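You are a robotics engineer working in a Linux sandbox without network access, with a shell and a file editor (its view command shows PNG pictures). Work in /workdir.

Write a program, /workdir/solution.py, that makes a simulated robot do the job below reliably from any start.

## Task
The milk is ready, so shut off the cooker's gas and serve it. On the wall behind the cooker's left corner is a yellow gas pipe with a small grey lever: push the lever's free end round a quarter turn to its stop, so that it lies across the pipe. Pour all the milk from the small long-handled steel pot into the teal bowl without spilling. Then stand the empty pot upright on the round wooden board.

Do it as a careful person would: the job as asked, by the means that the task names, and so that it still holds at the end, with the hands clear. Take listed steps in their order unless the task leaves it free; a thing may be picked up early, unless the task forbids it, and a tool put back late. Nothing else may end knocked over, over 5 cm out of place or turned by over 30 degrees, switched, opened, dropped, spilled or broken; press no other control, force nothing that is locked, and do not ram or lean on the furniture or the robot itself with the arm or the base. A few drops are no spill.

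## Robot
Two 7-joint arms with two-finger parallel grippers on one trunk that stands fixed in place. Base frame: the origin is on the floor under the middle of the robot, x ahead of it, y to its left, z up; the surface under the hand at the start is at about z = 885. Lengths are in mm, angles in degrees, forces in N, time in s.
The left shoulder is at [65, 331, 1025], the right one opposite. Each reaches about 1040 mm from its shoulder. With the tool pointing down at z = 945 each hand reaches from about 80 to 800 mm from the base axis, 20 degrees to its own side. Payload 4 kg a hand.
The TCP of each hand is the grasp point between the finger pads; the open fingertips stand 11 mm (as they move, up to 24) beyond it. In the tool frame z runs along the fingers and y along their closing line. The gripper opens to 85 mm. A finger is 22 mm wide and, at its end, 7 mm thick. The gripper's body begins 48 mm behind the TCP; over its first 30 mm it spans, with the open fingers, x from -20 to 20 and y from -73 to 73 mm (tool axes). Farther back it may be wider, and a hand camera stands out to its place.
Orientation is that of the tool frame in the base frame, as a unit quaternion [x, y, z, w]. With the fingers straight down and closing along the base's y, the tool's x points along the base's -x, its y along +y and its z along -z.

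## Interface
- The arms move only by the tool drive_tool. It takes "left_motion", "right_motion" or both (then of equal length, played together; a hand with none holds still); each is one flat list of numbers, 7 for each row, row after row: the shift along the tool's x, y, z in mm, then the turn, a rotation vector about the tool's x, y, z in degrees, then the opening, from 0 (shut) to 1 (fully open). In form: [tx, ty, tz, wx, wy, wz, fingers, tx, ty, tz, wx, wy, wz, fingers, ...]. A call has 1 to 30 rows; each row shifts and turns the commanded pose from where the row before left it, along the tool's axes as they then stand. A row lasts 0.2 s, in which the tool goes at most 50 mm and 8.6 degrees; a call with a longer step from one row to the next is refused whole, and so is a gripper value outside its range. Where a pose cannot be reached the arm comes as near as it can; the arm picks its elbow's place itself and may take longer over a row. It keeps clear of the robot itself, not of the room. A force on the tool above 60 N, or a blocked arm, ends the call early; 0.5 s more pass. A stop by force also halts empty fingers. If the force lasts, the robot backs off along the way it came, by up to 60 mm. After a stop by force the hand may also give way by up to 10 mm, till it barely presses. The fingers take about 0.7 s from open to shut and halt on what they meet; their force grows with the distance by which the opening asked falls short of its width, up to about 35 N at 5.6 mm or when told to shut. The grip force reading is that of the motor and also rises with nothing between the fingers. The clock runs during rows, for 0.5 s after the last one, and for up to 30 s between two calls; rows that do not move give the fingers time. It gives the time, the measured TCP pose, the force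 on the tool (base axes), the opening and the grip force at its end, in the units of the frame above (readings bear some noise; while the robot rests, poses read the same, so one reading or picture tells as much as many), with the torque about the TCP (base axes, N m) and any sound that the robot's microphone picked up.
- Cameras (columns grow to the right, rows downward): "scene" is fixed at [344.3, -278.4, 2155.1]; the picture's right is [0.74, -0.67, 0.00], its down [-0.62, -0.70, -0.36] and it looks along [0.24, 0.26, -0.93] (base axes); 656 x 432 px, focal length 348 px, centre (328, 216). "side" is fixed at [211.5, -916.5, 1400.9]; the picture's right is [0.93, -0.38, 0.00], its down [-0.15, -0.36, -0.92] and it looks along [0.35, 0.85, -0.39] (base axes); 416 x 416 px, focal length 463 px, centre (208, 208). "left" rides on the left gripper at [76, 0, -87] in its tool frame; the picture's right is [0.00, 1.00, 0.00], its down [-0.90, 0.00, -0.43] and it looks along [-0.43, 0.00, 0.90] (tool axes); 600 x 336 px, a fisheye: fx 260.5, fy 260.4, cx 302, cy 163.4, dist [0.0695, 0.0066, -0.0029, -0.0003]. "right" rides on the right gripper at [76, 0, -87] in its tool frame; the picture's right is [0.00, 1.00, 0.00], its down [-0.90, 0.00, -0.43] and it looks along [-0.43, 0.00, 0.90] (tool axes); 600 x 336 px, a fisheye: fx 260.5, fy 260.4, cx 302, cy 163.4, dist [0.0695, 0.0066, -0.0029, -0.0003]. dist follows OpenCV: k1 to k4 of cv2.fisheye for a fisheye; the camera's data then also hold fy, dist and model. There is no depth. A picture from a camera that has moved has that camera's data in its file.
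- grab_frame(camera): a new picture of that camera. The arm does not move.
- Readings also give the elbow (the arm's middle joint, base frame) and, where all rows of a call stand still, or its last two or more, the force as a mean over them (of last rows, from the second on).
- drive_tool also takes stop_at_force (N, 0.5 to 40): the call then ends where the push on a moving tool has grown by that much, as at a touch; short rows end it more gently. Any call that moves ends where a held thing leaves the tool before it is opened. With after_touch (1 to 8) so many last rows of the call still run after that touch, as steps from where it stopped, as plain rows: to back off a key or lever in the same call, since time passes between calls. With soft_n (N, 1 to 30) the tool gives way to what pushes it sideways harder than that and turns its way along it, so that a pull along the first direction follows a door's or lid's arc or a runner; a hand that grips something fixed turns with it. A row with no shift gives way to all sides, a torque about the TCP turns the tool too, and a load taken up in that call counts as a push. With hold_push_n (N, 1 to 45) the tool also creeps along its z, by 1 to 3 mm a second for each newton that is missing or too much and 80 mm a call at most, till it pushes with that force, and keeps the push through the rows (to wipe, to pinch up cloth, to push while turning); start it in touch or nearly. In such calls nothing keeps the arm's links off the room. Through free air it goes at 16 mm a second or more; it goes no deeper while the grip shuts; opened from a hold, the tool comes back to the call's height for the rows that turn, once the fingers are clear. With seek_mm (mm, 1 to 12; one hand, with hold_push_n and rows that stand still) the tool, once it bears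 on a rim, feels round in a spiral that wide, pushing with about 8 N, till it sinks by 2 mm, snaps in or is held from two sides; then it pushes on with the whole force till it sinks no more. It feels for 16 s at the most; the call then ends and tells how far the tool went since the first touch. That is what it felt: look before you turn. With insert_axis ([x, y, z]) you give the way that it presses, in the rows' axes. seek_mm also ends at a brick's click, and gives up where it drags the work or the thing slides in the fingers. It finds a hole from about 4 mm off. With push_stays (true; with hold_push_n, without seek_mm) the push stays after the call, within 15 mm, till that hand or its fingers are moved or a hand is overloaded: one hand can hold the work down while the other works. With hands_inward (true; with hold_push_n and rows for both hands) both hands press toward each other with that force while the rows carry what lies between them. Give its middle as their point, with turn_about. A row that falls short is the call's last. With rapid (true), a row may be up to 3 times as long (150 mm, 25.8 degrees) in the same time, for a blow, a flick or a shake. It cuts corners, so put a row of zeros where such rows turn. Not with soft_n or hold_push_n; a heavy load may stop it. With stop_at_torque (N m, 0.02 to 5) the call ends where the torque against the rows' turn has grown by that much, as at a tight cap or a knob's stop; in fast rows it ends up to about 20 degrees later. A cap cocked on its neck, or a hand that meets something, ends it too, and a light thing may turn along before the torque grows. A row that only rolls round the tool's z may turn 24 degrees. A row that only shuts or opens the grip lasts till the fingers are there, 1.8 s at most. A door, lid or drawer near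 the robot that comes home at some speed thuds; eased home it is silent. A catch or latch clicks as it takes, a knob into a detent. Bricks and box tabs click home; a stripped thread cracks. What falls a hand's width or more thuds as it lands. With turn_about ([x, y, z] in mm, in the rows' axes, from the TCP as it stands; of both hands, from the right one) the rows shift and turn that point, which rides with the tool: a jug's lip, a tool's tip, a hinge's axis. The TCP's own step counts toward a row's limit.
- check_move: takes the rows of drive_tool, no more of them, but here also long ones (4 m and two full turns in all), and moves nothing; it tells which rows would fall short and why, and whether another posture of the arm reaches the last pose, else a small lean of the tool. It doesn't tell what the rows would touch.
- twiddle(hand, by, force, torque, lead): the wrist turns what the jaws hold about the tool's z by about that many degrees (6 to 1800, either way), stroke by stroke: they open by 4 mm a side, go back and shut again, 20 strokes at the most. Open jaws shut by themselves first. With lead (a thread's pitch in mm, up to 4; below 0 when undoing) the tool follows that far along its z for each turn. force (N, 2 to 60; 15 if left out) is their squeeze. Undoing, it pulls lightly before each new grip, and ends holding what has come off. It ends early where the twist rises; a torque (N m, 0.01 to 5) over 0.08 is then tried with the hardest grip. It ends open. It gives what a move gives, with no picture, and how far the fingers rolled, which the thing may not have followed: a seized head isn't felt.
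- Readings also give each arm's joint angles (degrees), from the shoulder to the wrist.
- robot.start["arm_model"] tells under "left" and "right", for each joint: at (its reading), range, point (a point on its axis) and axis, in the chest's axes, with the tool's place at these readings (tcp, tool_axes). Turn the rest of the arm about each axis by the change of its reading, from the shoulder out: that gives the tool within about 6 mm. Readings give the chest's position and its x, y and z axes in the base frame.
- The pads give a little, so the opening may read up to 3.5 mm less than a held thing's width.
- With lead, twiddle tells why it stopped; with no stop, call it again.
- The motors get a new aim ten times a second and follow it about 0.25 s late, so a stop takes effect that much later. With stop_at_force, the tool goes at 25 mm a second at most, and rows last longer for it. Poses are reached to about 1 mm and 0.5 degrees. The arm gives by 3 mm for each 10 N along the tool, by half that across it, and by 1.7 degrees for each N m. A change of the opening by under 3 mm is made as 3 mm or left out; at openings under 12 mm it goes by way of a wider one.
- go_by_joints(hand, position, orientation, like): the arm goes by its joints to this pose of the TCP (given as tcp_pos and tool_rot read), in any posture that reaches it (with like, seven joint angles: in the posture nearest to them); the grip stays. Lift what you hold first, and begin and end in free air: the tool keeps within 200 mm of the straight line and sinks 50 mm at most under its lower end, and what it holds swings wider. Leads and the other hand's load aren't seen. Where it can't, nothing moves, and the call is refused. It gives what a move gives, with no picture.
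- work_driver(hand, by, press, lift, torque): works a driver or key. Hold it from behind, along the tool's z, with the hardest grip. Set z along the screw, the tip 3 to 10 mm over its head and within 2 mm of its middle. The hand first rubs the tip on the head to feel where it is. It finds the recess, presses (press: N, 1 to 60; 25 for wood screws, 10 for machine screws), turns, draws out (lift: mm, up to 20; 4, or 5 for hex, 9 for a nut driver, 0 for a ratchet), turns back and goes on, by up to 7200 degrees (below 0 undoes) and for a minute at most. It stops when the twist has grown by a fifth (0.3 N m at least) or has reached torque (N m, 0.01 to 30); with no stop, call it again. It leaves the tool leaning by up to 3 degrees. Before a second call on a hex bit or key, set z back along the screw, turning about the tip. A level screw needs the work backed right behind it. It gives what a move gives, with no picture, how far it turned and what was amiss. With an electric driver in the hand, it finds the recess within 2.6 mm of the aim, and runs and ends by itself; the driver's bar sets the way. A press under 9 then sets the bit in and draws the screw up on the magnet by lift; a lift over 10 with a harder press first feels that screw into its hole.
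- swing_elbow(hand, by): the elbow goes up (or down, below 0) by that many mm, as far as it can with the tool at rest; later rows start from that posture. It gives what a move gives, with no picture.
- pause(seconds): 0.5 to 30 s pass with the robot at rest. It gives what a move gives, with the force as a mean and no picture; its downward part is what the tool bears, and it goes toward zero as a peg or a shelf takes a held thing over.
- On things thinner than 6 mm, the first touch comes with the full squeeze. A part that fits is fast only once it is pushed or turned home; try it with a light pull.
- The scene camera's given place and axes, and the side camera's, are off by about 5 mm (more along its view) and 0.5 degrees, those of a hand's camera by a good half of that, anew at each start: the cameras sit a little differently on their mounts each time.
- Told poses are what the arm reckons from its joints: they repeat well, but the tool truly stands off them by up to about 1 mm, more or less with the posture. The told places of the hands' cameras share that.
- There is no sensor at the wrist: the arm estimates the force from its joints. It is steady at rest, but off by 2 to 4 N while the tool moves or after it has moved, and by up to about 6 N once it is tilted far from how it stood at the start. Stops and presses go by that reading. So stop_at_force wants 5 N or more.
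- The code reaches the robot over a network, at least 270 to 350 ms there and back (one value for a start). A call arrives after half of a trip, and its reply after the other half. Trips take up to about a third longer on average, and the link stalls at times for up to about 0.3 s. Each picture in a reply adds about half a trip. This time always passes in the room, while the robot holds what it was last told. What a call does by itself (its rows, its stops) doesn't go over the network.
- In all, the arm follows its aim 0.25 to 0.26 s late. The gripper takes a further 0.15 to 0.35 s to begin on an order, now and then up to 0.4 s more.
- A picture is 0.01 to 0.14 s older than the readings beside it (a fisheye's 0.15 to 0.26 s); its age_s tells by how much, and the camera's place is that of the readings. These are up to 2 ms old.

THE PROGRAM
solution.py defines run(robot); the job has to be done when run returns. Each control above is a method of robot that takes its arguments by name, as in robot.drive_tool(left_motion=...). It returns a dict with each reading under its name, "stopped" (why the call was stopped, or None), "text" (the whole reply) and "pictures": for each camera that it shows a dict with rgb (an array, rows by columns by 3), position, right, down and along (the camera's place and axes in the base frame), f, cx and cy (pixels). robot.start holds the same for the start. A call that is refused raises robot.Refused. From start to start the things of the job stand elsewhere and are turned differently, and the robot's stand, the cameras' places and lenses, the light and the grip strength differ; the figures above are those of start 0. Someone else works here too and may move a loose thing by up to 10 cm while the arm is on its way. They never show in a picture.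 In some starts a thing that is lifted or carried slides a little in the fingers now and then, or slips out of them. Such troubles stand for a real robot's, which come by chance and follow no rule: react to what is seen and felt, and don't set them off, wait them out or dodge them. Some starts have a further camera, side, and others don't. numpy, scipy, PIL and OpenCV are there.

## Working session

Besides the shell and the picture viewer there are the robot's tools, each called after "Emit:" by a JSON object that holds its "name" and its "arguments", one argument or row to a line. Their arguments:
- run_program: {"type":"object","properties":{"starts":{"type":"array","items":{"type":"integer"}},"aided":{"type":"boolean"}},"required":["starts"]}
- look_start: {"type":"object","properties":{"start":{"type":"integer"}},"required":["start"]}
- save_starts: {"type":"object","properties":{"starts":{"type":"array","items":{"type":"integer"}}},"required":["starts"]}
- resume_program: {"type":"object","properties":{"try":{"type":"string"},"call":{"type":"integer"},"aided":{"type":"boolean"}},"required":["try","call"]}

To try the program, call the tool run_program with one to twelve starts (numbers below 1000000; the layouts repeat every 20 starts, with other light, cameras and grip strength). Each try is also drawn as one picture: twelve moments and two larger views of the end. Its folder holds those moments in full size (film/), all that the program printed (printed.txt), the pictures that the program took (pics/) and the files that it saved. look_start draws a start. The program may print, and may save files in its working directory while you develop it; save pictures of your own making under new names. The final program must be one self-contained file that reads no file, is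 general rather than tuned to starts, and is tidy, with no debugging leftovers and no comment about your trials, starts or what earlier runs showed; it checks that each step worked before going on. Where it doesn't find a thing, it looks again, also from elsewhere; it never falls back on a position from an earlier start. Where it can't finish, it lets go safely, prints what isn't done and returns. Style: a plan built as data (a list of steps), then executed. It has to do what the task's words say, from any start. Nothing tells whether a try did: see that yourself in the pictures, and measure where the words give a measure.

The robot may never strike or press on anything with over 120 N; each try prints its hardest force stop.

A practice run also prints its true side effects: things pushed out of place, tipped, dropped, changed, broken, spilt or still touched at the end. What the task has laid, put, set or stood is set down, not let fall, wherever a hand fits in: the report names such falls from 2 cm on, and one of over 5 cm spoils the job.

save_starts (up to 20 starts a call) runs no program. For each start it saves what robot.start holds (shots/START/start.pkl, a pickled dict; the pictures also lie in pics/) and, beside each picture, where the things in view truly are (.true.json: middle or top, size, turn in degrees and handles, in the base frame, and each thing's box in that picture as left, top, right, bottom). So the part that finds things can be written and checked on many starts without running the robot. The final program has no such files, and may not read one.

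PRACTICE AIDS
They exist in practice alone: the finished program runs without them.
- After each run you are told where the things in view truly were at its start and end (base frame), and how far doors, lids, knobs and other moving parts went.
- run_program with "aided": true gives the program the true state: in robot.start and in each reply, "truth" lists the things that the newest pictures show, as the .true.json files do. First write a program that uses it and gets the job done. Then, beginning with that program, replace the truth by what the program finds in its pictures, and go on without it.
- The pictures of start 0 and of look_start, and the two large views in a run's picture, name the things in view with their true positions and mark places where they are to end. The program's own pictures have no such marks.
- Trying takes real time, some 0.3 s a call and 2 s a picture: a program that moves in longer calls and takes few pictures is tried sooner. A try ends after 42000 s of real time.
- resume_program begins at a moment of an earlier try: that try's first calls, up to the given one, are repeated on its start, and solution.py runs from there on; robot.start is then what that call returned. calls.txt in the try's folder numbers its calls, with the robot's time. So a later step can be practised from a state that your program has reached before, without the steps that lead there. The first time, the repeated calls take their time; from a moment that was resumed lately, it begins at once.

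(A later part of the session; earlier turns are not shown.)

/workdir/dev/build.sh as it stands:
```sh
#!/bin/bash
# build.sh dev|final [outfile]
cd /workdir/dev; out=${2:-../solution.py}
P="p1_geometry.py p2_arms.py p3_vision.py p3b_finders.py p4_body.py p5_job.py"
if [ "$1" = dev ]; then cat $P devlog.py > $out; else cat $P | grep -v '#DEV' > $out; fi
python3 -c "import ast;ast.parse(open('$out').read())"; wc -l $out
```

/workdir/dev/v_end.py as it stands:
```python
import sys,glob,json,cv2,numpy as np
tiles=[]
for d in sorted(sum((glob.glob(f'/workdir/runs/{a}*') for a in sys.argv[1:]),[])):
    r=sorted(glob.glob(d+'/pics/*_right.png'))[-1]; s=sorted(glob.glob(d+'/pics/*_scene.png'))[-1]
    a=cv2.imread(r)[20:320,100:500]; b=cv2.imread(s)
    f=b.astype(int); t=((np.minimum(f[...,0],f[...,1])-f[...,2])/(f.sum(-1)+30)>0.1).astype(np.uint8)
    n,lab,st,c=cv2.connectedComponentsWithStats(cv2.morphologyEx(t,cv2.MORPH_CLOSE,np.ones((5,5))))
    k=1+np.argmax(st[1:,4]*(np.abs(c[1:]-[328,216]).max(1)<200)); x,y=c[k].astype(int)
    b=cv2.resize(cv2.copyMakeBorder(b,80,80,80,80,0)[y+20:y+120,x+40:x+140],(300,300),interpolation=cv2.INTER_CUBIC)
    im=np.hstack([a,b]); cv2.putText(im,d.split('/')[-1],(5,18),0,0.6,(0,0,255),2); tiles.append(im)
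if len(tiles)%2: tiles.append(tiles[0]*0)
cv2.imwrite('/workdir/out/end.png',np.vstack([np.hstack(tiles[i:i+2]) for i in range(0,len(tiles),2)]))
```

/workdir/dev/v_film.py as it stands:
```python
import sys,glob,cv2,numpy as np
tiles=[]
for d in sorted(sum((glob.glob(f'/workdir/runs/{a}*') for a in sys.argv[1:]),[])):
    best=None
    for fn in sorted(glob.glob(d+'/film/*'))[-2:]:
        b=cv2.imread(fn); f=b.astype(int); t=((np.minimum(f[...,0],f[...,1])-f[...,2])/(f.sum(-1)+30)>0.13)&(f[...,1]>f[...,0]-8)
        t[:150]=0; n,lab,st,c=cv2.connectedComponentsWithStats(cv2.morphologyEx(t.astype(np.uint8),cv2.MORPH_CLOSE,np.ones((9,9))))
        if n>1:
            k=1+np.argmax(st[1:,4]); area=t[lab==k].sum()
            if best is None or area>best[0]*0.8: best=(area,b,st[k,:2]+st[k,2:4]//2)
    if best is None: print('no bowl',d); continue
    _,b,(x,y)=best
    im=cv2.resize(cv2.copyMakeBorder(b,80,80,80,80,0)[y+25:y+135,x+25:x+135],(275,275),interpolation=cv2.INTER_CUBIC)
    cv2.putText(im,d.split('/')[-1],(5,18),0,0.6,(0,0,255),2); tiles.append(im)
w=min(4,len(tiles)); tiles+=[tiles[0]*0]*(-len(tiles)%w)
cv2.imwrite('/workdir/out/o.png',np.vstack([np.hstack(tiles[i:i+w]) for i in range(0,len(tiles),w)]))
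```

Emit:
{"name": "run_program", "arguments": {
  "starts": [64,65,66,67,68,69,70,71,76,77]
}}

```text
start 64: the program ran to its end; ended at 172 s after 78 calls; force stops 0; side effects: none; picture: runs/032_start64/film.png
truly, at the start (base frame, mm): cooker gas valve middle [778.0, 460.0, 1035.0], turned to 90.0 degrees (shut 0.0, open 90.0); small pot middle [635.0, -90.0, 948.0], turned 0.0 degrees; bowl middle [382.0, -482.0, 922.0], turned -18.0 degrees; round serving board middle [615.0, -319.0, 898.0], turned 84.0 degrees; kettle lid middle [407.0, 193.0, 1022.0], turned 80.0 degrees; stove kettle middle [405.0, 180.0, 1002.0], turned 80.0 degrees; front left burner knob middle [240.0, 180.0, 815.0], turned to 0.0 degrees (shut 0.0, open 160.0); oven knob middle [240.0, 265.0, 815.0], turned to 0.0 degrees (shut 0.0, open 210.0); back left burner knob middle [240.0, 110.0, 815.0], turned to 0.0 degrees (shut 0.0, open 160.0); ignition button middle [246.0, -80.0, 815.0], slid to -0.0 (shut 0.0, open 4.0); front right burner knob middle [240.0, -150.0, 815.0], turned to 0.0 degrees (shut 0.0, open 160.0); back right burner knob middle [240.0, 15.0, 815.0], turned to 0.0 degrees (shut 0.0, open 160.0); right french door middle [444.0, 555.0, 972.0], turned to 96.0 degrees (shut 0.0, open 100.0)
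truly, at the end (base frame, mm): cooker gas valve middle [778.0, 445.0, 1020.0], turned to -0.0 degrees (shut 0.0, open 90.0); small pot middle [616.0, -319.0, 939.0], turned -29.0 degrees; bowl middle [382.0, -482.0, 922.0], turned -18.0 degrees; round serving board middle [615.0, -319.0, 898.0], turned 84.0 degrees; oil bottle middle [745.0, -440.0, 1005.0], turned -90.0 degrees; vinegar bottle middle [745.0, -510.0, 1000.0], turned -80.0 degrees; right french door middle [444.0, 555.0, 972.0], turned to 96.0 degrees (shut 0.0, open 100.0); fig jam jar middle [765.0, -595.0, 947.0], turned -90.0 degrees; pudding box middle [640.0, -675.0, 945.0], turned -80.0 degrees; small basket middle [615.0, -685.0, 933.0], turned -90.0 degrees; hand cream tube middle [590.0, -695.0, 965.0], turned -90.0 degrees; kettle lid middle [407.0, 193.0, 1022.0], turned 80.0 degrees; stove kettle middle [405.0, 180.0, 1002.0], turned 80.0 degrees; water heater gas valve middle [778.0, -720.0, 1105.0], turned to 90.0 degrees (shut 0.0, open 90.0); front right burner knob middle [240.0, -150.0, 815.0], turned to 0.0 degrees (shut 0.0, open 160.0)
truly, parts that move: cooker gas valve turns from 0 (shut) to 90 (open) degrees: 90 at the start, -0 to 90 on the way, -0 at the end; front left burner knob turns from 0 (shut) to 160 (open) degrees: 0 at the start, 0 to 0 on the way, 0 at the end; oven knob turns from 0 (shut) to 210 (open) degrees: 0 at the start, 0 to 0 on the way, 0 at the end; back left burner knob turns from 0 (shut) to 160 (open) degrees: 0 at the start, 0 to 0 on the way, 0 at the end; ignition button slides from 0 (shut) to 4 (open) mm: -0 at the start, -0 to -0 on the way, -0 at the end; front right burner knob turns from 0 (shut) to 160 (open) degrees: 0 at the start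, 0 to 0 on the way, 0 at the end; back right burner knob turns from 0 (shut) to 160 (open) degrees: 0 at the start, 0 to 0 on the way, 0 at the end; right french door turns from 0 (shut) to 100 (open) degrees: 96 at the start, 96 to 96 on the way, 96 at the end
done: find the cooker
done: shut the gas valve
done: pour the milk into the bowl
done: stand the pot on the board

start 65: the program ran to its end; ended at 184 s after 87 calls; force stops 0; side effects: none; picture: runs/032_start65/film.png
truly, at the start (base frame, mm): cooker gas valve middle [878.0, 460.0, 1035.0], turned to 90.0 degrees (shut 0.0, open 90.0); small pot middle [735.0, -90.0, 948.0], turned 0.0 degrees; bowl middle [378.0, -330.0, 922.0], turned -90.0 degrees; round serving board middle [565.0, -415.0, 898.0], turned 7.0 degrees; french door lever middle [270.0, 526.0, 930.0], turned to -0.0 degrees (shut 0.0, open 40.0); front right burner knob middle [340.0, -150.0, 815.0], turned to 0.0 degrees (shut 0.0, open 160.0); ignition button middle [346.0, -80.0, 815.0], slid to -0.0 (shut 0.0, open 4.0); right french door middle [544.0, 555.0, 972.0], turned to 96.0 degrees (shut 0.0, open 100.0); kettle lid middle [507.0, 193.0, 1022.0], turned 80.0 degrees; back right burner knob middle [340.0, 15.0, 815.0], turned to 0.0 degrees (shut 0.0, open 160.0)
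truly, at the end (base frame, mm): cooker gas valve middle [878.0, 445.0, 1020.0], turned to -0.0 degrees (shut 0.0, open 90.0); small pot middle [564.0, -412.0, 939.0], turned -2.0 degrees; bowl middle [378.0, -330.0, 922.0], turned -90.0 degrees; round serving board middle [565.0, -415.0, 898.0], turned 7.0 degrees; oil bottle middle [708.0, -440.0, 1005.0], turned -90.0 degrees; vinegar bottle middle [708.0, -510.0, 1000.0], turned -80.0 degrees; right french door middle [544.0, 555.0, 972.0], turned to 96.0 degrees (shut 0.0, open 100.0); fig jam jar middle [728.0, -595.0, 947.0], turned -90.0 degrees; pudding box middle [603.0, -675.0, 945.0], turned -80.0 degrees; small basket middle [578.0, -685.0, 933.0], turned -90.0 degrees; front right burner knob middle [340.0, -150.0, 815.0], turned to 0.0 degrees (shut 0.0, open 160.0); hand cream tube middle [553.0, -695.0, 965.0], turned -90.0 degrees; kettle lid middle [507.0, 193.0, 1022.0], turned 80.0 degrees; stove kettle middle [505.0, 180.0, 1002.0], turned 80.0 degrees; ignition button middle [346.0, -80.0, 815.0], slid to -0.0 (shut 0.0, open 4.0)
truly, parts that move: cooker gas valve turns from 0 (shut) to 90 (open) degrees: 90 at the start, -0 to 90 on the way, -0 at the end; french door lever turns from 0 (shut) to 40 (open) degrees: -0 at the start, -0 to -0 on the way, -0 at the end; front right burner knob turns from 0 (shut) to 160 (open) degrees: 0 at the start, 0 to 0 on the way, 0 at the end; ignition button slides from 0 (shut) to 4 (open) mm: -0 at the start, -0 to -0 on the way, -0 at the end; right french door turns from 0 (shut) to 100 (open) degrees: 96 at the start, 96 to 96 on the way, 96 at the end; back right burner knob turns from 0 (shut) to 160 (open) degrees: 0 at the start, 0 to 0 on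 the way, 0 at the end; back left burner knob turns from 0 (shut) to 160 (open) degrees: 0 at the start, 0 to 0 on the way, 0 at the end
done: find the cooker
done: shut the gas valve
done: pour the milk into the bowl
done: stand the pot on the board

start 66: the program ran to its end; ended at 196 s after 91 calls; force stops 0; side effects: none; picture: runs/032_start66/film.png
truly, at the start (base frame, mm): cooker gas valve middle [878.0, 460.0, 1035.0], turned to 90.0 degrees (shut 0.0, open 90.0); small pot middle [735.0, -90.0, 948.0], turned 0.0 degrees; bowl middle [421.0, -433.0, 922.0], turned -20.0 degrees; round serving board middle [616.0, -492.0, 898.0], turned 179.0 degrees; french door lever middle [270.0, 526.0, 930.0], turned to -0.0 degrees (shut 0.0, open 40.0); kettle lid middle [507.0, 193.0, 1022.0], turned 80.0 degrees; ignition button middle [346.0, -80.0, 815.0], slid to -0.0 (shut 0.0, open 4.0); front right burner knob middle [340.0, -150.0, 815.0], turned to 0.0 degrees (shut 0.0, open 160.0); stove kettle middle [505.0, 180.0, 1002.0], turned 80.0 degrees; right french door middle [544.0, 555.0, 972.0], turned to 96.0 degrees (shut 0.0, open 100.0); back right burner knob middle [340.0, 15.0, 815.0], turned to 0.0 degrees (shut 0.0, open 160.0); back left burner knob middle [340.0, 110.0, 815.0], turned to 0.0 degrees (shut 0.0, open 160.0)
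truly, at the end (base frame, mm): cooker gas valve middle [878.0, 445.0, 1020.0], turned to -0.0 degrees (shut 0.0, open 90.0); small pot middle [618.0, -498.0, 939.0], turned -1.0 degrees; bowl middle [421.0, -433.0, 922.0], turned -20.0 degrees; round serving board middle [616.0, -492.0, 898.0], turned 179.0 degrees; oil bottle middle [812.0, -440.0, 1005.0], turned -90.0 degrees; vinegar bottle middle [812.0, -510.0, 1000.0], turned -80.0 degrees; right french door middle [544.0, 555.0, 972.0], turned to 96.0 degrees (shut 0.0, open 100.0); pudding box middle [707.0, -675.0, 945.0], turned -80.0 degrees; hand cream tube middle [657.0, -695.0, 965.0], turned -90.0 degrees; small basket middle [682.0, -685.0, 933.0], turned -90.0 degrees; fig jam jar middle [832.0, -595.0, 947.0], turned -90.0 degrees; detergent pump middle [494.0, -722.0, 1220.0], slid to -0.0 (shut 0.0, open 12.0); kettle lid middle [507.0, 193.0, 1022.0], turned 80.0 degrees; stove kettle middle [505.0, 180.0, 1002.0], turned 80.0 degrees; water heater gas valve middle [878.0, -720.0, 1105.0], turned to 90.0 degrees (shut 0.0, open 90.0); front right burner knob middle [340.0, -150.0, 815.0], turned to 0.0 degrees (shut 0.0, open 160.0)
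truly, parts that move: cooker gas valve turns from 0 (shut) to 90 (open) degrees: 90 at the start, -0 to 90 on the way, -0 at the end; french door lever turns from 0 (shut) to 40 (open) degrees: -0 at the start, -0 to -0 on the way, -0 at the end; ignition button slides from 0 (shut) to 4 (open) mm: -0 at the start, -0 to -0 on the way, -0 at the end; front right burner knob turns from 0 (shut) to 160 (open) degrees: 0 at the start, 0 to 0 on the way, 0 at the end; right french door turns from 0 (shut) to 100 (open) degrees: 96 at the start, 96 to 96 on the way, 96 at the end; back right burner knob turns from 0 (shut) to 160 (open) degrees: 0 at the start, 0 to 0 on the way, 0 at the end; back left burner knob turns from 0 (shut) to 160 (open) degrees: 0 at the start, 0 to 0 on the way, 0 at the end; detergent pump slides from 0 (shut) to 12 (open) mm: -0 at the start, -0 to -0 on the way, -0 at the end
done: find the cooker
done: shut the gas valve
done: pour the milk into the bowl
done: stand the pot on the board

start 67: the program ran to its end; ended at 293 s after 121 calls; force stops 0; side effects: none; picture: runs/032_start67/film.png
truly, at the start (base frame, mm): cooker gas valve middle [778.0, 510.0, 1035.0], turned to 90.0 degrees (shut 0.0, open 90.0); small pot middle [635.0, -40.0, 948.0], turned 0.0 degrees; bowl middle [341.0, -376.0, 922.0], turned 81.0 degrees; round serving board middle [608.0, -387.0, 898.0], turned 89.0 degrees; kettle lid middle [407.0, 243.0, 1022.0], turned 80.0 degrees; stove kettle middle [405.0, 230.0, 1002.0], turned 80.0 degrees; back left burner knob middle [240.0, 160.0, 815.0], turned to 0.0 degrees (shut 0.0, open 160.0); front right burner knob middle [240.0, -100.0, 815.0], turned to 0.0 degrees (shut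 0.0, open 160.0); front left burner knob middle [240.0, 230.0, 815.0], turned to 0.0 degrees (shut 0.0, open 160.0); ignition button middle [246.0, -30.0, 815.0], slid to -0.0 (shut 0.0, open 4.0); back right burner knob middle [240.0, 65.0, 815.0], turned to 0.0 degrees (shut 0.0, open 160.0); oven knob middle [240.0, 315.0, 815.0], turned to 0.0 degrees (shut 0.0, open 210.0)
truly, at the end (base frame, mm): cooker gas valve middle [778.0, 495.0, 1020.0], turned to -0.0 degrees (shut 0.0, open 90.0); small pot middle [609.0, -387.0, 939.0], turned 45.0 degrees; bowl middle [341.0, -376.0, 922.0], turned 81.0 degrees; round serving board middle [608.0, -387.0, 898.0], turned 89.0 degrees; oil bottle middle [741.0, -390.0, 1005.0], turned -90.0 degrees; vinegar bottle middle [741.0, -460.0, 1000.0], turned -80.0 degrees; right french door middle [444.0, 605.0, 972.0], turned to 96.0 degrees (shut 0.0, open 100.0); pudding box middle [636.0, -625.0, 945.0], turned -80.0 degrees; fig jam jar middle [761.0, -545.0, 947.0], turned -90.0 degrees; hand cream tube middle [586.0, -645.0, 965.0], turned -90.0 degrees; small basket middle [611.0, -635.0, 933.0], turned -90.0 degrees; detergent pump middle [394.0, -672.0, 1220.0], slid to -0.0 (shut 0.0, open 12.0); kettle lid middle [407.0, 243.0, 1022.0], turned 80.0 degrees; water heater gas valve middle [778.0, -670.0, 1105.0], turned to 90.0 degrees (shut 0.0, open 90.0); stove kettle middle [405.0, 230.0, 1002.0], turned 80.0 degrees; pot curtain middle [265.0, -428.0, 802.0], slid to 0.0 (shut 0.0, open 43.0)
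truly, parts that move: cooker gas valve turns from 0 (shut) to 90 (open) degrees: 90 at the start, -0 to 90 on the way, -0 at the end; back left burner knob turns from 0 (shut) to 160 (open) degrees: 0 at the start, 0 to 0 on the way, 0 at the end; front right burner knob turns from 0 (shut) to 160 (open) degrees: 0 at the start, 0 to 0 on the way, 0 at the end; front left burner knob turns from 0 (shut) to 160 (open) degrees: 0 at the start, 0 to 0 on the way, 0 at the end; ignition button slides from 0 (shut) to 4 (open) mm: -0 at the start, -0 to -0 on the way, -0 at the end; back right burner knob turns from 0 (shut) to 160 (open) degrees: 0 at the start, 0 to 0 on the way, 0 at the end; oven knob turns from 0 (shut) to 210 (open) degrees: 0 at the start, 0 to 0 on the way, 0 at the end; right french door turns from 0 (shut) to 100 (open) degrees: 96 at the start, 96 to 96 on the way, 96 at the end
done: find the cooker
done: shut the gas valve
  trouble: the right arm has no free way on from here
  trouble: the right arm has no free way on from here
done: pour the milk into the bowl
done: stand the pot on the board

start 68: the program ran to its end; ended at 193 s after 88 calls; force stops 0; side effects: none; picture: runs/032_start68/film.png
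truly, at the start (base frame, mm): cooker gas valve middle [928.0, 410.0, 1035.0], turned to 90.0 degrees (shut 0.0, open 90.0); small pot middle [785.0, -140.0, 948.0], turned 0.0 degrees; bowl middle [446.0, -435.0, 922.0], turned 2.0 degrees; round serving board middle [625.0, -431.0, 898.0], turned -97.0 degrees; right french door middle [594.0, 505.0, 972.0], turned to 96.0 degrees (shut 0.0, open 100.0); french door lever middle [320.0, 476.0, 930.0], turned to -0.0 degrees (shut 0.0, open 40.0); ignition button middle [396.0, -130.0, 815.0], slid to -0.0 (shut 0.0, open 4.0); kettle lid middle [557.0, 143.0, 1022.0], turned 80.0 degrees; front right burner knob middle [390.0, -200.0, 815.0], turned to 0.0 degrees (shut 0.0, open 160.0); back right burner knob middle [390.0, -35.0, 815.0], turned to 0.0 degrees (shut 0.0, open 160.0); stove kettle middle [555.0, 130.0, 1002.0], turned 80.0 degrees; back left burner knob middle [390.0, 60.0, 815.0], turned to 0.0 degrees (shut 0.0, open 160.0)
truly, at the end (base frame, mm): cooker gas valve middle [928.0, 395.0, 1020.0], turned to -0.0 degrees (shut 0.0, open 90.0); small pot middle [628.0, -431.0, 939.0], turned -1.0 degrees; bowl middle [446.0, -435.0, 922.0], turned 2.0 degrees; round serving board middle [625.0, -431.0, 898.0], turned -97.0 degrees; oil bottle middle [830.0, -461.0, 1005.0], turned -90.0 degrees; right french door middle [594.0, 505.0, 972.0], turned to 96.0 degrees (shut 0.0, open 100.0); vinegar bottle middle [830.0, -531.0, 1000.0], turned -80.0 degrees; pot curtain middle [415.0, -528.0, 802.0], slid to 0.0 (shut 0.0, open 43.0); pudding box middle [725.0, -696.0, 945.0], turned -80.0 degrees; fig jam jar middle [850.0, -616.0, 947.0], turned -90.0 degrees; kettle lid middle [557.0,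 143.0, 1022.0], turned 80.0 degrees; hand cream tube middle [675.0, -716.0, 965.0], turned -90.0 degrees; small basket middle [700.0, -706.0, 933.0], turned -90.0 degrees; front right burner knob middle [390.0, -200.0, 815.0], turned to 0.0 degrees (shut 0.0, open 160.0); stove kettle middle [555.0, 130.0, 1002.0], turned 80.0 degrees; ignition button middle [396.0, -130.0, 815.0], slid to -0.0 (shut 0.0, open 4.0)
truly, parts that move: cooker gas valve turns from 0 (shut) to 90 (open) degrees: 90 at the start, -0 to 90 on the way, -0 at the end; right french door turns from 0 (shut) to 100 (open) degrees: 96 at the start, 96 to 96 on the way, 96 at the end; french door lever turns from 0 (shut) to 40 (open) degrees: -0 at the start, -0 to -0 on the way, -0 at the end; ignition button slides from 0 (shut) to 4 (open) mm: -0 at the start, -0 to -0 on the way, -0 at the end; front right burner knob turns from 0 (shut) to 160 (open) degrees: 0 at the start, 0 to 0 on the way, 0 at the end; back right burner knob turns from 0 (shut) to 160 (open) degrees: 0 at the start, 0 to 0 on the way, 0 at the end; back left burner knob turns from 0 (shut) to 160 (open) degrees: 0 at the start, 0 to 0 on the way, 0 at the end; front left burner knob turns from 0 (shut) to 160 (open) degrees: 0 at the start, 0 to 0 on the way, 0 at the end
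done: find the cooker
done: shut the gas valve
done: pour the milk into the bowl
done: stand the pot on the board

start 69: the program ran to its end; ended at 181 s after 84 calls; force stops 0; side effects: none; picture: runs/032_start69/film.png
truly, at the start (base frame, mm): cooker gas valve middle [928.0, 410.0, 1035.0], turned to 90.0 degrees (shut 0.0, open 90.0); small pot middle [785.0, -140.0, 948.0], turned 0.0 degrees; bowl middle [523.0, -492.0, 922.0], turned 67.0 degrees; round serving board middle [717.0, -444.0, 898.0], turned 95.0 degrees; right french door middle [594.0, 505.0, 972.0], turned to 96.0 degrees (shut 0.0, open 100.0); french door lever middle [320.0, 476.0, 930.0], turned to -0.0 degrees (shut 0.0, open 40.0); front right burner knob middle [390.0, -200.0, 815.0], turned to 0.0 degrees (shut 0.0, open 160.0); ignition button middle [396.0, -130.0, 815.0], slid to -0.0 (shut 0.0, open 4.0); back right burner knob middle [390.0, -35.0, 815.0], turned to 0.0 degrees (shut 0.0, open 160.0); kettle lid middle [557.0, 143.0, 1022.0], turned 80.0 degrees; stove kettle middle [555.0, 130.0, 1002.0], turned 80.0 degrees
truly, at the end (base frame, mm): cooker gas valve middle [928.0, 395.0, 1020.0], turned to -0.0 degrees (shut 0.0, open 90.0); small pot middle [719.0, -445.0, 939.0], turned -13.0 degrees; bowl middle [523.0, -492.0, 922.0], turned 67.0 degrees; round serving board middle [717.0, -444.0, 898.0], turned 95.0 degrees; oil bottle middle [869.0, -490.0, 1005.0], turned -90.0 degrees; vinegar bottle middle [869.0, -560.0, 1000.0], turned -80.0 degrees; right french door middle [594.0, 505.0, 972.0], turned to 96.0 degrees (shut 0.0, open 100.0); pudding box middle [764.0, -725.0, 945.0], turned -80.0 degrees; hand cream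 tube middle [714.0, -745.0, 965.0], turned -90.0 degrees; small basket middle [739.0, -735.0, 933.0], turned -90.0 degrees; fig jam jar middle [889.0, -645.0, 947.0], turned -90.0 degrees; detergent pump middle [544.0, -772.0, 1220.0], slid to -0.0 (shut 0.0, open 12.0); kettle lid middle [557.0, 143.0, 1022.0], turned 80.0 degrees; stove kettle middle [555.0, 130.0, 1002.0], turned 80.0 degrees; water heater gas valve middle [928.0, -770.0, 1105.0], turned to 90.0 degrees (shut 0.0, open 90.0)
truly, parts that move: cooker gas valve turns from 0 (shut) to 90 (open) degrees: 90 at the start, -0 to 90 on the way, -0 at the end; right french door turns from 0 (shut) to 100 (open) degrees: 96 at the start, 96 to 96 on the way, 96 at the end; french door lever turns from 0 (shut) to 40 (open) degrees: -0 at the start, -0 to -0 on the way, -0 at the end; front right burner knob turns from 0 (shut) to 160 (open) degrees: 0 at the start, 0 to 0 on the way, 0 at the end; ignition button slides from 0 (shut) to 4 (open) mm: -0 at the start, -0 to -0 on the way, -0 at the end; back right burner knob turns from 0 (shut) to 160 (open) degrees: 0 at the start, 0 to 0 on the way, 0 at the end; back left burner knob turns from 0 (shut) to 160 (open) degrees: 0 at the start, 0 to 0 on the way, 0 at the end; front left burner knob turns from 0 (shut) to 160 (open) degrees: 0 at the start, 0 to 0 on the way, 0 at the end
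done: find the cooker
done: shut the gas valve
done: pour the milk into the bowl
done: stand the pot on the board

start 70: the program ran to its end; ended at 184 s after 87 calls; force stops 0; side effects: none; picture: runs/032_start70/film.png
truly, at the start (base frame, mm): cooker gas valve middle [828.0, 460.0, 1035.0], turned to 90.0 degrees (shut 0.0, open 90.0); small pot middle [685.0, -90.0, 948.0], turned 0.0 degrees; bowl middle [364.0, -383.0, 922.0], turned -117.0 degrees; round serving board middle [699.0, -314.0, 898.0], turned -92.0 degrees; french door lever middle [220.0, 526.0, 930.0], turned to -0.0 degrees (shut 0.0, open 40.0); kettle lid middle [457.0, 193.0, 1022.0], turned 80.0 degrees; stove kettle middle [455.0, 180.0, 1002.0], turned 80.0 degrees; right french door middle [494.0, 555.0, 972.0], turned to 96.0 degrees (shut 0.0, open 100.0); ignition button middle [296.0, -80.0, 815.0], slid to -0.0 (shut 0.0, open 4.0); front right burner knob middle [290.0, -150.0, 815.0], turned to 0.0 degrees (shut 0.0, open 160.0); back right burner knob middle [290.0, 15.0, 815.0], turned to 0.0 degrees (shut 0.0, open 160.0); back left burner knob middle [290.0, 110.0, 815.0], turned to 0.0 degrees (shut 0.0, open 160.0)
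truly, at the end (base frame, mm): cooker gas valve middle [828.0, 445.0, 1020.0], turned to -0.0 degrees (shut 0.0, open 90.0); small pot middle [702.0, -311.0, 939.0], turned -16.0 degrees; bowl middle [364.0, -383.0, 922.0], turned -117.0 degrees; round serving board middle [699.0, -314.0, 898.0], turned -92.0 degrees; oil bottle middle [770.0, -440.0, 1005.0], turned -90.0 degrees; right french door middle [494.0, 555.0, 972.0], turned to 96.0 degrees (shut 0.0, open 100.0); vinegar bottle middle [770.0, -510.0, 1000.0], turned -80.0 degrees; kettle lid middle [457.0, 193.0, 1022.0], turned 80.0 degrees; stove kettle middle [455.0, 180.0, 1002.0], turned 80.0 degrees; fig jam jar middle [790.0, -595.0, 947.0], turned -90.0 degrees
truly, parts that move: cooker gas valve turns from 0 (shut) to 90 (open) degrees: 90 at the start, -0 to 90 on the way, -0 at the end; french door lever turns from 0 (shut) to 40 (open) degrees: -0 at the start, -0 to -0 on the way, -0 at the end; right french door turns from 0 (shut) to 100 (open) degrees: 96 at the start, 96 to 96 on the way, 96 at the end; ignition button slides from 0 (shut) to 4 (open) mm: -0 at the start, -0 to -0 on the way, -0 at the end; front right burner knob turns from 0 (shut) to 160 (open) degrees: 0 at the start, 0 to 0 on the way, 0 at the end; back right burner knob turns from 0 (shut) to 160 (open) degrees: 0 at the start, 0 to 0 on the way, 0 at the end; back left burner knob turns from 0 (shut) to 160 (open) degrees: 0 at the start, 0 to 0 on the way, 0 at the end; pot curtain slides from 0 (shut) to 43 (open) mm: 0 at the start, 0 to 0 on the way, 0 at the end
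done: find the cooker
done: shut the gas valve
done: pour the milk into the bowl
done: stand the pot on the board

start 71: the program ran to its end; ended at 185 s after 85 calls; force stops 0; side effects: none; picture: runs/032_start71/film.png
truly, at the start (base frame, mm): cooker gas valve middle [828.0, 460.0, 1035.0], turned to 90.0 degrees (shut 0.0, open 90.0); small pot middle [685.0, -90.0, 948.0], turned 0.0 degrees; bowl middle [461.0, -375.0, 922.0], turned 146.0 degrees; round serving board middle [671.0, -322.0, 898.0], turned 7.0 degrees; french door lever middle [220.0, 526.0, 930.0], turned to -0.0 degrees (shut 0.0, open 40.0); right french door middle [494.0, 555.0, 972.0], turned to 96.0 degrees (shut 0.0, open 100.0); front right burner knob middle [290.0, -150.0, 815.0], turned to 0.0 degrees (shut 0.0, open 160.0); kettle lid middle [457.0, 193.0, 1022.0], turned 80.0 degrees; ignition button middle [296.0, -80.0, 815.0], slid to -0.0 (shut 0.0, open 4.0); stove kettle middle [455.0, 180.0, 1002.0], turned 80.0 degrees; back right burner knob middle [290.0, 15.0, 815.0], turned to 0.0 degrees (shut 0.0, open 160.0)
truly, at the end (base frame, mm): cooker gas valve middle [828.0, 445.0, 1020.0], turned to -0.0 degrees (shut 0.0, open 90.0); small pot middle [670.0, -324.0, 939.0], turned -47.0 degrees; bowl middle [461.0, -375.0, 922.0], turned 146.0 degrees; round serving board middle [671.0, -322.0, 898.0], turned 7.0 degrees; oil bottle middle [808.0, -440.0, 1005.0], turned -90.0 degrees; right french door middle [494.0, 555.0, 972.0], turned to 96.0 degrees (shut 0.0, open 100.0); vinegar bottle middle [808.0, -510.0, 1000.0], turned -80.0 degrees; kettle lid middle [457.0, 193.0, 1022.0], turned 80.0 degrees; stove kettle middle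 [455.0, 180.0, 1002.0], turned 80.0 degrees; fig jam jar middle [828.0, -595.0, 947.0], turned -90.0 degrees; pudding box middle [703.0, -675.0, 945.0], turned -80.0 degrees
truly, parts that move: cooker gas valve turns from 0 (shut) to 90 (open) degrees: 90 at the start, -0 to 90 on the way, -0 at the end; french door lever turns from 0 (shut) to 40 (open) degrees: -0 at the start, -0 to -0 on the way, -0 at the end; right french door turns from 0 (shut) to 100 (open) degrees: 96 at the start, 96 to 96 on the way, 96 at the end; front right burner knob turns from 0 (shut) to 160 (open) degrees: 0 at the start, 0 to 0 on the way, 0 at the end; ignition button slides from 0 (shut) to 4 (open) mm: -0 at the start, -0 to -0 on the way, -0 at the end; back right burner knob turns from 0 (shut) to 160 (open) degrees: 0 at the start, 0 to 0 on the way, 0 at the end; back left burner knob turns from 0 (shut) to 160 (open) degrees: 0 at the start, 0 to 0 on the way, 0 at the end; detergent pump slides from 0 (shut) to 12 (open) mm: -0 at the start, -0 to -0 on the way, -0 at the end
done: find the cooker
done: shut the gas valve
done: pour the milk into the bowl
done: stand the pot on the board

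start 76: the program ran to its end; ended at 210 s after 92 calls; force stops 0; side effects: none; picture: runs/032_start76/film.png
truly, at the start (base frame, mm): cooker gas valve middle [978.0, 260.0, 1035.0], turned to 90.0 degrees (shut 0.0, open 90.0); small pot middle [835.0, -290.0, 948.0], turned 0.0 degrees; bowl middle [513.0, -583.0, 922.0], turned 113.0 degrees; round serving board middle [807.0, -560.0, 898.0], turned -90.0 degrees; french door lever middle [370.0, 326.0, 930.0], turned to -0.0 degrees (shut 0.0, open 40.0); kettle lid middle [607.0, -7.0, 1022.0], turned 80.0 degrees; back right burner knob middle [440.0, -185.0, 815.0], turned to 0.0 degrees (shut 0.0, open 160.0); stove kettle middle [605.0, -20.0, 1002.0], turned 80.0 degrees; right french door middle [644.0, 355.0, 972.0], turned to 96.0 degrees (shut 0.0, open 100.0); ignition button middle [446.0, -280.0, 815.0], slid to -0.0 (shut 0.0, open 4.0); back left burner knob middle [440.0, -90.0, 815.0], turned to 0.0 degrees (shut 0.0, open 160.0); front right burner knob middle [440.0, -350.0, 815.0], turned to 0.0 degrees (shut 0.0, open 160.0); front left burner knob middle [440.0, -20.0, 815.0], turned to 0.0 degrees (shut 0.0, open 160.0)
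truly, at the end (base frame, mm): cooker gas valve middle [978.0, 245.0, 1020.0], turned to -0.0 degrees (shut 0.0, open 90.0); small pot middle [810.0, -560.0, 939.0], turned 18.0 degrees; bowl middle [513.0, -583.0, 922.0], turned 113.0 degrees; round serving board middle [807.0, -560.0, 898.0], turned -90.0 degrees; oil bottle middle [947.0, -640.0, 1005.0], turned -90.0 degrees; right french door middle [644.0, 355.0, 972.0], turned to 96.0 degrees (shut 0.0, open 100.0); vinegar bottle middle [947.0, -710.0, 1000.0], turned -80.0 degrees; fig jam jar middle [967.0, -795.0, 947.0], turned -90.0 degrees; kettle lid middle [607.0, -7.0, 1022.0], turned 80.0 degrees; stove kettle middle [605.0, -20.0, 1002.0], turned 80.0 degrees; pudding box middle [842.0, -875.0, 945.0], turned -80.0 degrees; small basket middle [817.0, -885.0, 933.0], turned -90.0 degrees; hand cream tube middle [792.0, -895.0, 965.0], turned -90.0 degrees; front right burner knob middle [440.0, -350.0, 815.0], turned to 0.0 degrees (shut 0.0, open 160.0)
truly, parts that move: cooker gas valve turns from 0 (shut) to 90 (open) degrees: 90 at the start, -0 to 90 on the way, -0 at the end; french door lever turns from 0 (shut) to 40 (open) degrees: -0 at the start, -0 to -0 on the way, -0 at the end; back right burner knob turns from 0 (shut) to 160 (open) degrees: 0 at the start, 0 to 0 on the way, 0 at the end; right french door turns from 0 (shut) to 100 (open) degrees: 96 at the start, 96 to 96 on the way, 96 at the end; ignition button slides from 0 (shut) to 4 (open) mm: -0 at the start, -0 to -0 on the way, -0 at the end; back left burner knob turns from 0 (shut) to 160 (open) degrees: 0 at the start, 0 to 0 on the way, 0 at the end; front right burner knob turns from 0 (shut) to 160 (open) degrees: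 0 at the start, 0 to 0 on the way, 0 at the end; front left burner knob turns from 0 (shut) to 160 (open) degrees: 0 at the start, 0 to 0 on the way, 0 at the end
done: find the cooker
done: shut the gas valve
done: pour the milk into the bowl
done: stand the pot on the board

start 77: the program ran to its end; ended at 188 s after 85 calls; force stops 0; side effects: none; picture: runs/032_start77/film.png
truly, at the start (base frame, mm): cooker gas valve middle [878.0, 560.0, 1035.0], turned to 90.0 degrees (shut 0.0, open 90.0); small pot middle [735.0, 10.0, 948.0], turned 0.0 degrees; bowl middle [461.0, -414.0, 922.0], turned 100.0 degrees; round serving board middle [696.0, -214.0, 898.0], turned 106.0 degrees; french door lever middle [270.0, 626.0, 930.0], turned to -0.0 degrees (shut 0.0, open 40.0); front right burner knob middle [340.0, -50.0, 815.0], turned to 0.0 degrees (shut 0.0, open 160.0); ignition button middle [347.0, 20.0, 815.0], slid to -0.0 (shut 0.0, open 4.0); right french door middle [544.0, 655.0, 972.0], turned to 96.0 degrees (shut 0.0, open 100.0); back right burner knob middle [340.0, 115.0, 815.0], turned to 0.0 degrees (shut 0.0, open 160.0)
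truly, at the end (base frame, mm): cooker gas valve middle [878.0, 545.0, 1020.0], turned to -0.0 degrees (shut 0.0, open 90.0); small pot middle [697.0, -213.0, 939.0], turned -15.0 degrees; bowl middle [461.0, -414.0, 922.0], turned 100.0 degrees; round serving board middle [696.0, -214.0, 898.0], turned 106.0 degrees; oil bottle middle [780.0, -371.0, 1005.0], turned -90.0 degrees; right french door middle [544.0, 655.0, 972.0], turned to 96.0 degrees (shut 0.0, open 100.0); vinegar bottle middle [780.0, -441.0, 1000.0], turned -80.0 degrees; kettle lid middle [507.0, 293.0, 1022.0], turned 80.0 degrees; stove kettle middle [505.0, 280.0, 1002.0], turned 80.0 degrees; front right burner knob middle [340.0, -50.0, 815.0], turned to 0.0 degrees (shut 0.0, open 160.0); fig jam jar middle [800.0, -526.0, 947.0], turned -90.0 degrees; ignition button middle [347.0, 20.0, 815.0], slid to -0.0 (shut 0.0, open 4.0)
truly, parts that move: cooker gas valve turns from 0 (shut) to 90 (open) degrees: 90 at the start, -0 to 90 on the way, -0 at the end; french door lever turns from 0 (shut) to 40 (open) degrees: -0 at the start, -0 to -0 on the way, -0 at the end; front right burner knob turns from 0 (shut) to 160 (open) degrees: 0 at the start, 0 to 0 on the way, 0 at the end; ignition button slides from 0 (shut) to 4 (open) mm: -0 at the start, -0 to -0 on the way, -0 at the end; right french door turns from 0 (shut) to 100 (open) degrees: 96 at the start, 96 to 96 on the way, 96 at the end; back right burner knob turns from 0 (shut) to 160 (open) degrees: 0 at the start, 0 to 0 on the way, 0 at the end; back left burner knob turns from 0 (shut) to 160 (open) degrees: 0 at the start, 0 to 0 on the way, 0 at the end; pot curtain slides from 0 (shut) to 43 (open) mm: 0 at the start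, 0 to 0 on the way, 0 at the end
done: find the cooker
done: shut the gas valve
done: pour the milk into the bowl
done: stand the pot on the board
```

```bash
cd /workdir/dev; python3 v_end.py 032; python3 v_film.py 032; cat ../runs/032_start67/calls.txt | awk '{printf "%s:%s:%s ", $1,$2,substr($4,1,2)}'; ls ../runs/032_start67/pics | grep png | tr '\n' ' '
```

```text
1:0.7:gr 2:1.8:gr 3:6.8:go 4:9.0:go 5:11.1:go 6:13.2:go 7:15.7:go 8:17.7:go 9:19.1:pa 10:19.5:gr 11:21.9:dr 12:25.2:dr 13:26.7:dr 14:28.2:dr 15:29.8:dr 16:31.3:dr 17:32.8:dr 18:34.3:dr 19:35.8:dr 20:37.3:dr 21:38.9:dr 22:40.4:dr 23:42.0:dr 24:43.5:dr 25:45.1:dr 26:47.1:dr 27:48.8:dr 28:50.9:dr 29:53.5:dr 30:53.9:gr 31:56.2:dr 32:59.5:dr 33:66.0:dr 34:67.7:dr 35:69.9:dr 36:72.3:dr 37:72.7:gr 38:73.5:gr 39:74.2:gr 40:105.0:go 41:107.1:go 42:109.3:go 43:111.4:go 44:113.5:go 45:115.6:go 46:117.7:go 47:119.8:go 48:121.9:go 49:124.0:go 50:126.2:go 51:127.8:go 52:129.3:pa 53:129.7:gr 54:132.3:dr 55:134.4:dr 56:134.8:gr 57:139.6:dr 58:141.7:dr 59:142.1:gr 60:144.9:dr 61:145.3:gr 62:145.9:gr 63:149.4:dr 64:152.1:dr 65:152.6:gr 66:153.2:gr 67:157.1:dr 68:159.0:dr 69:159.4:gr 70:161.7:dr 71:165.4:dr 72:165.8:gr 73:168.5:dr 74:171.1:dr 75:173.4:dr 76:175.1:dr 77:175.5:gr 78:176.0:gr 79:207.0:go 80:208.3:go 81:209.7:pa 82:210.1:gr 83:213.2:dr 84:215.2:dr 85:215.7:gr 86:220.6:dr 87:222.8:dr 88:223.2:gr 89:226.1:dr 90:226.5:gr 91:227.1:gr 92:235.3:dr 93:235.7:gr 94:236.3:gr 95:239.1:dr 96:244.1:dr 97:244.5:gr 98:246.7:dr 99:247.2:gr 100:250.8:pa 101:252.1:dr 102:257.2:dr 103:257.6:gr 104:258.2:gr 105:259.7:gr 106:260.3:gr 107:266.1:dr 108:270.5:dr 109:270.9:gr 110:271.5:gr 111:274.9:dr 112:275.3:gr 113:277.6:dr 114:281.2:dr 115:281.8:gr 116:284.4:dr 117:286.9:dr 118:289.2:dr 119:289.6:gr 120:291.5:gr 121:292.1:gr 000_left.png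 000_right.png 000_scene.png 000_side.png 001_scene.png 002_right.png 013_left.png 038_left.png 049_left.png 050_right.png 051_scene.png 069_right.png 073_right.png 077_right.png 079_right.png 080_scene.png 083_right.png 084_scene.png 087_right.png 091_right.png 097_right.png 098_scene.png 103_right.png 106_right.png 110_right.png 112_right.png 113_scene.png 115_right.png 116_scene.png 119_right.png 121_right.png 126_right.png 127_scene.png 128_right.png 129_scene.png 132_right.png 133_scene.png 135_right.png 138_right.png 143_right.png 144_right.png 145_scene.png 
```

View /workdir/out/end.png

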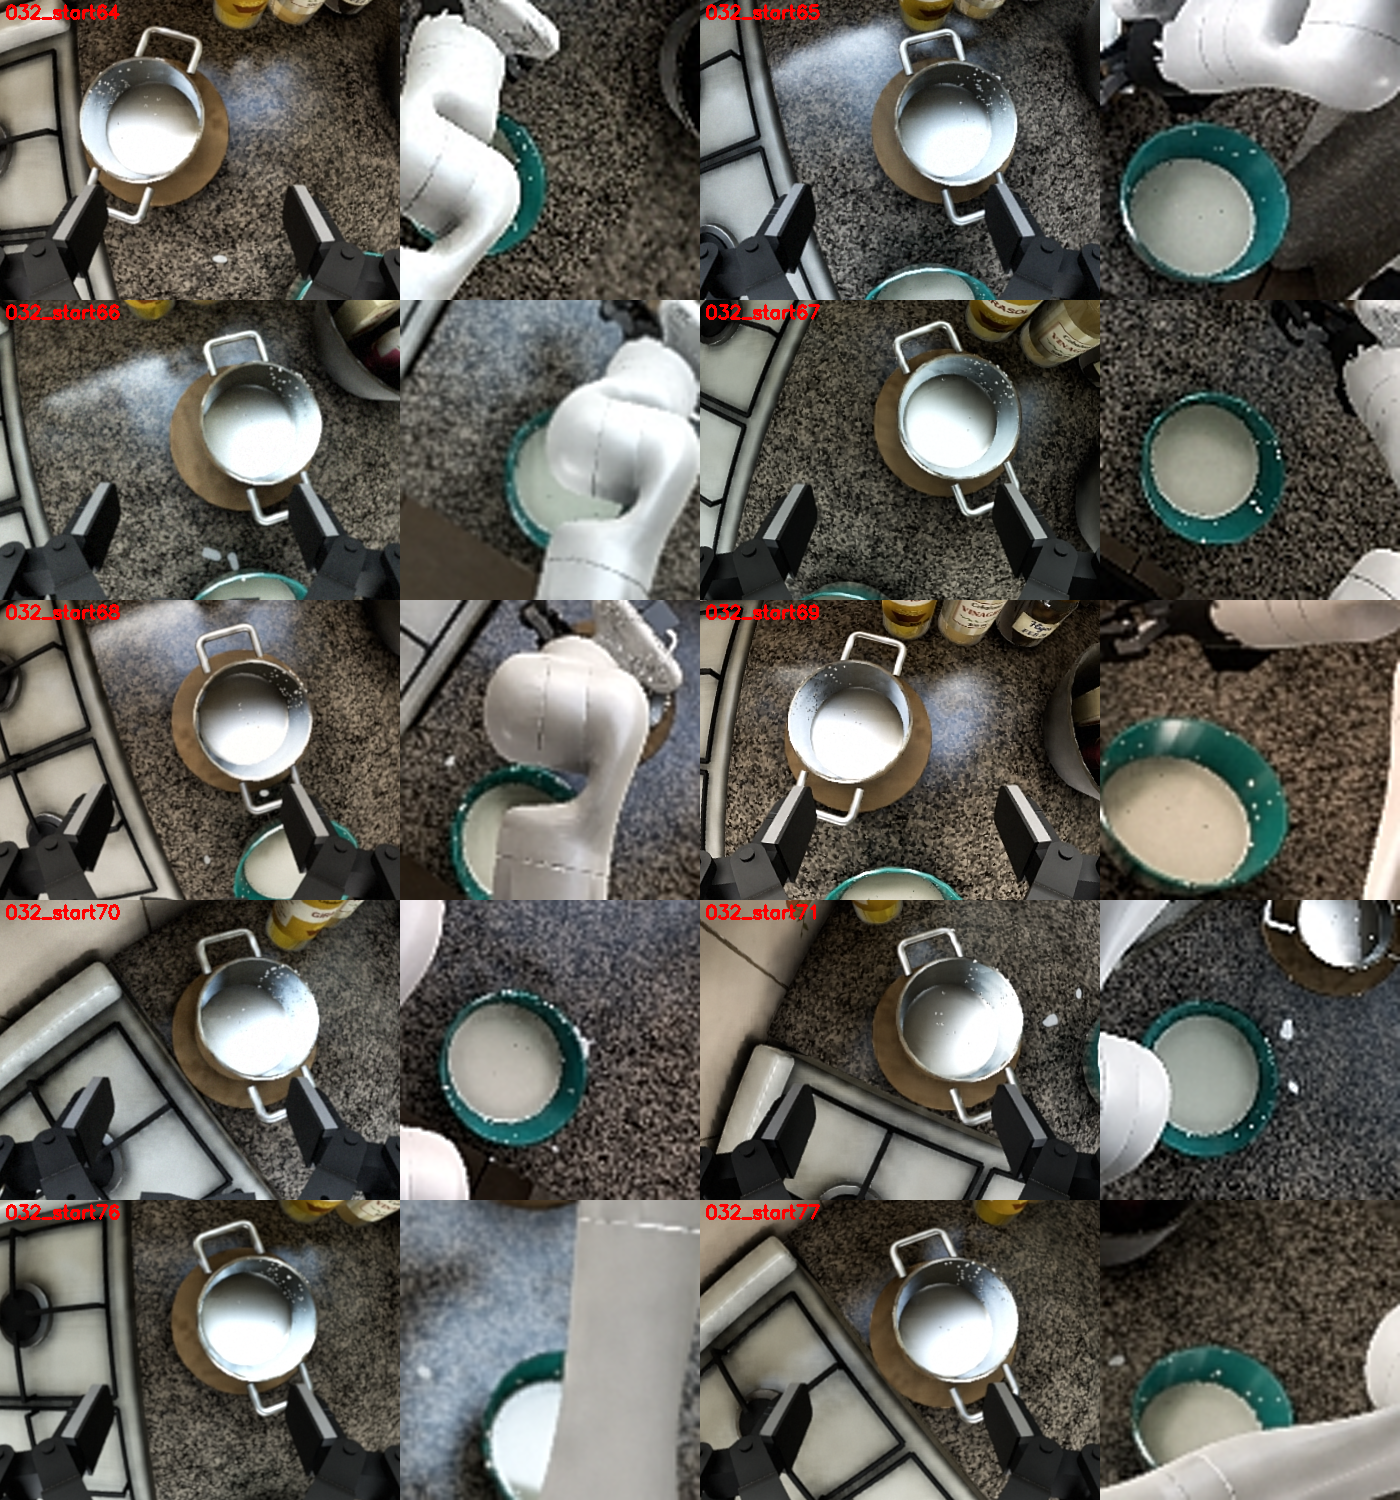

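View /workdir/runs/032_start67/film.png

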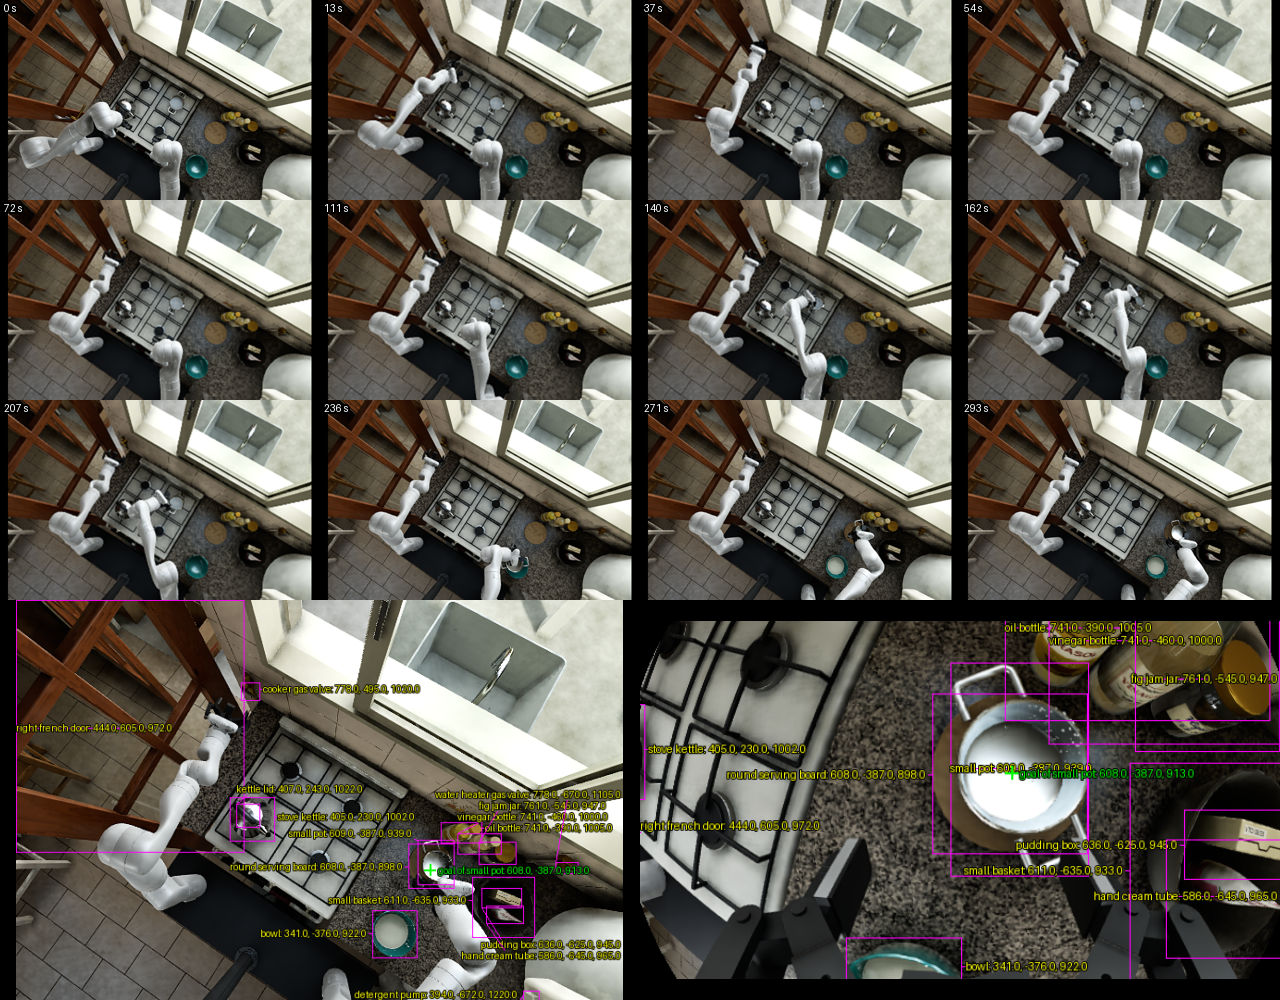

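```bash
cd /workdir/dev; cp ../solution.py final_032.py; ./build.sh dev
```

```text
1223 ../solution.py
```

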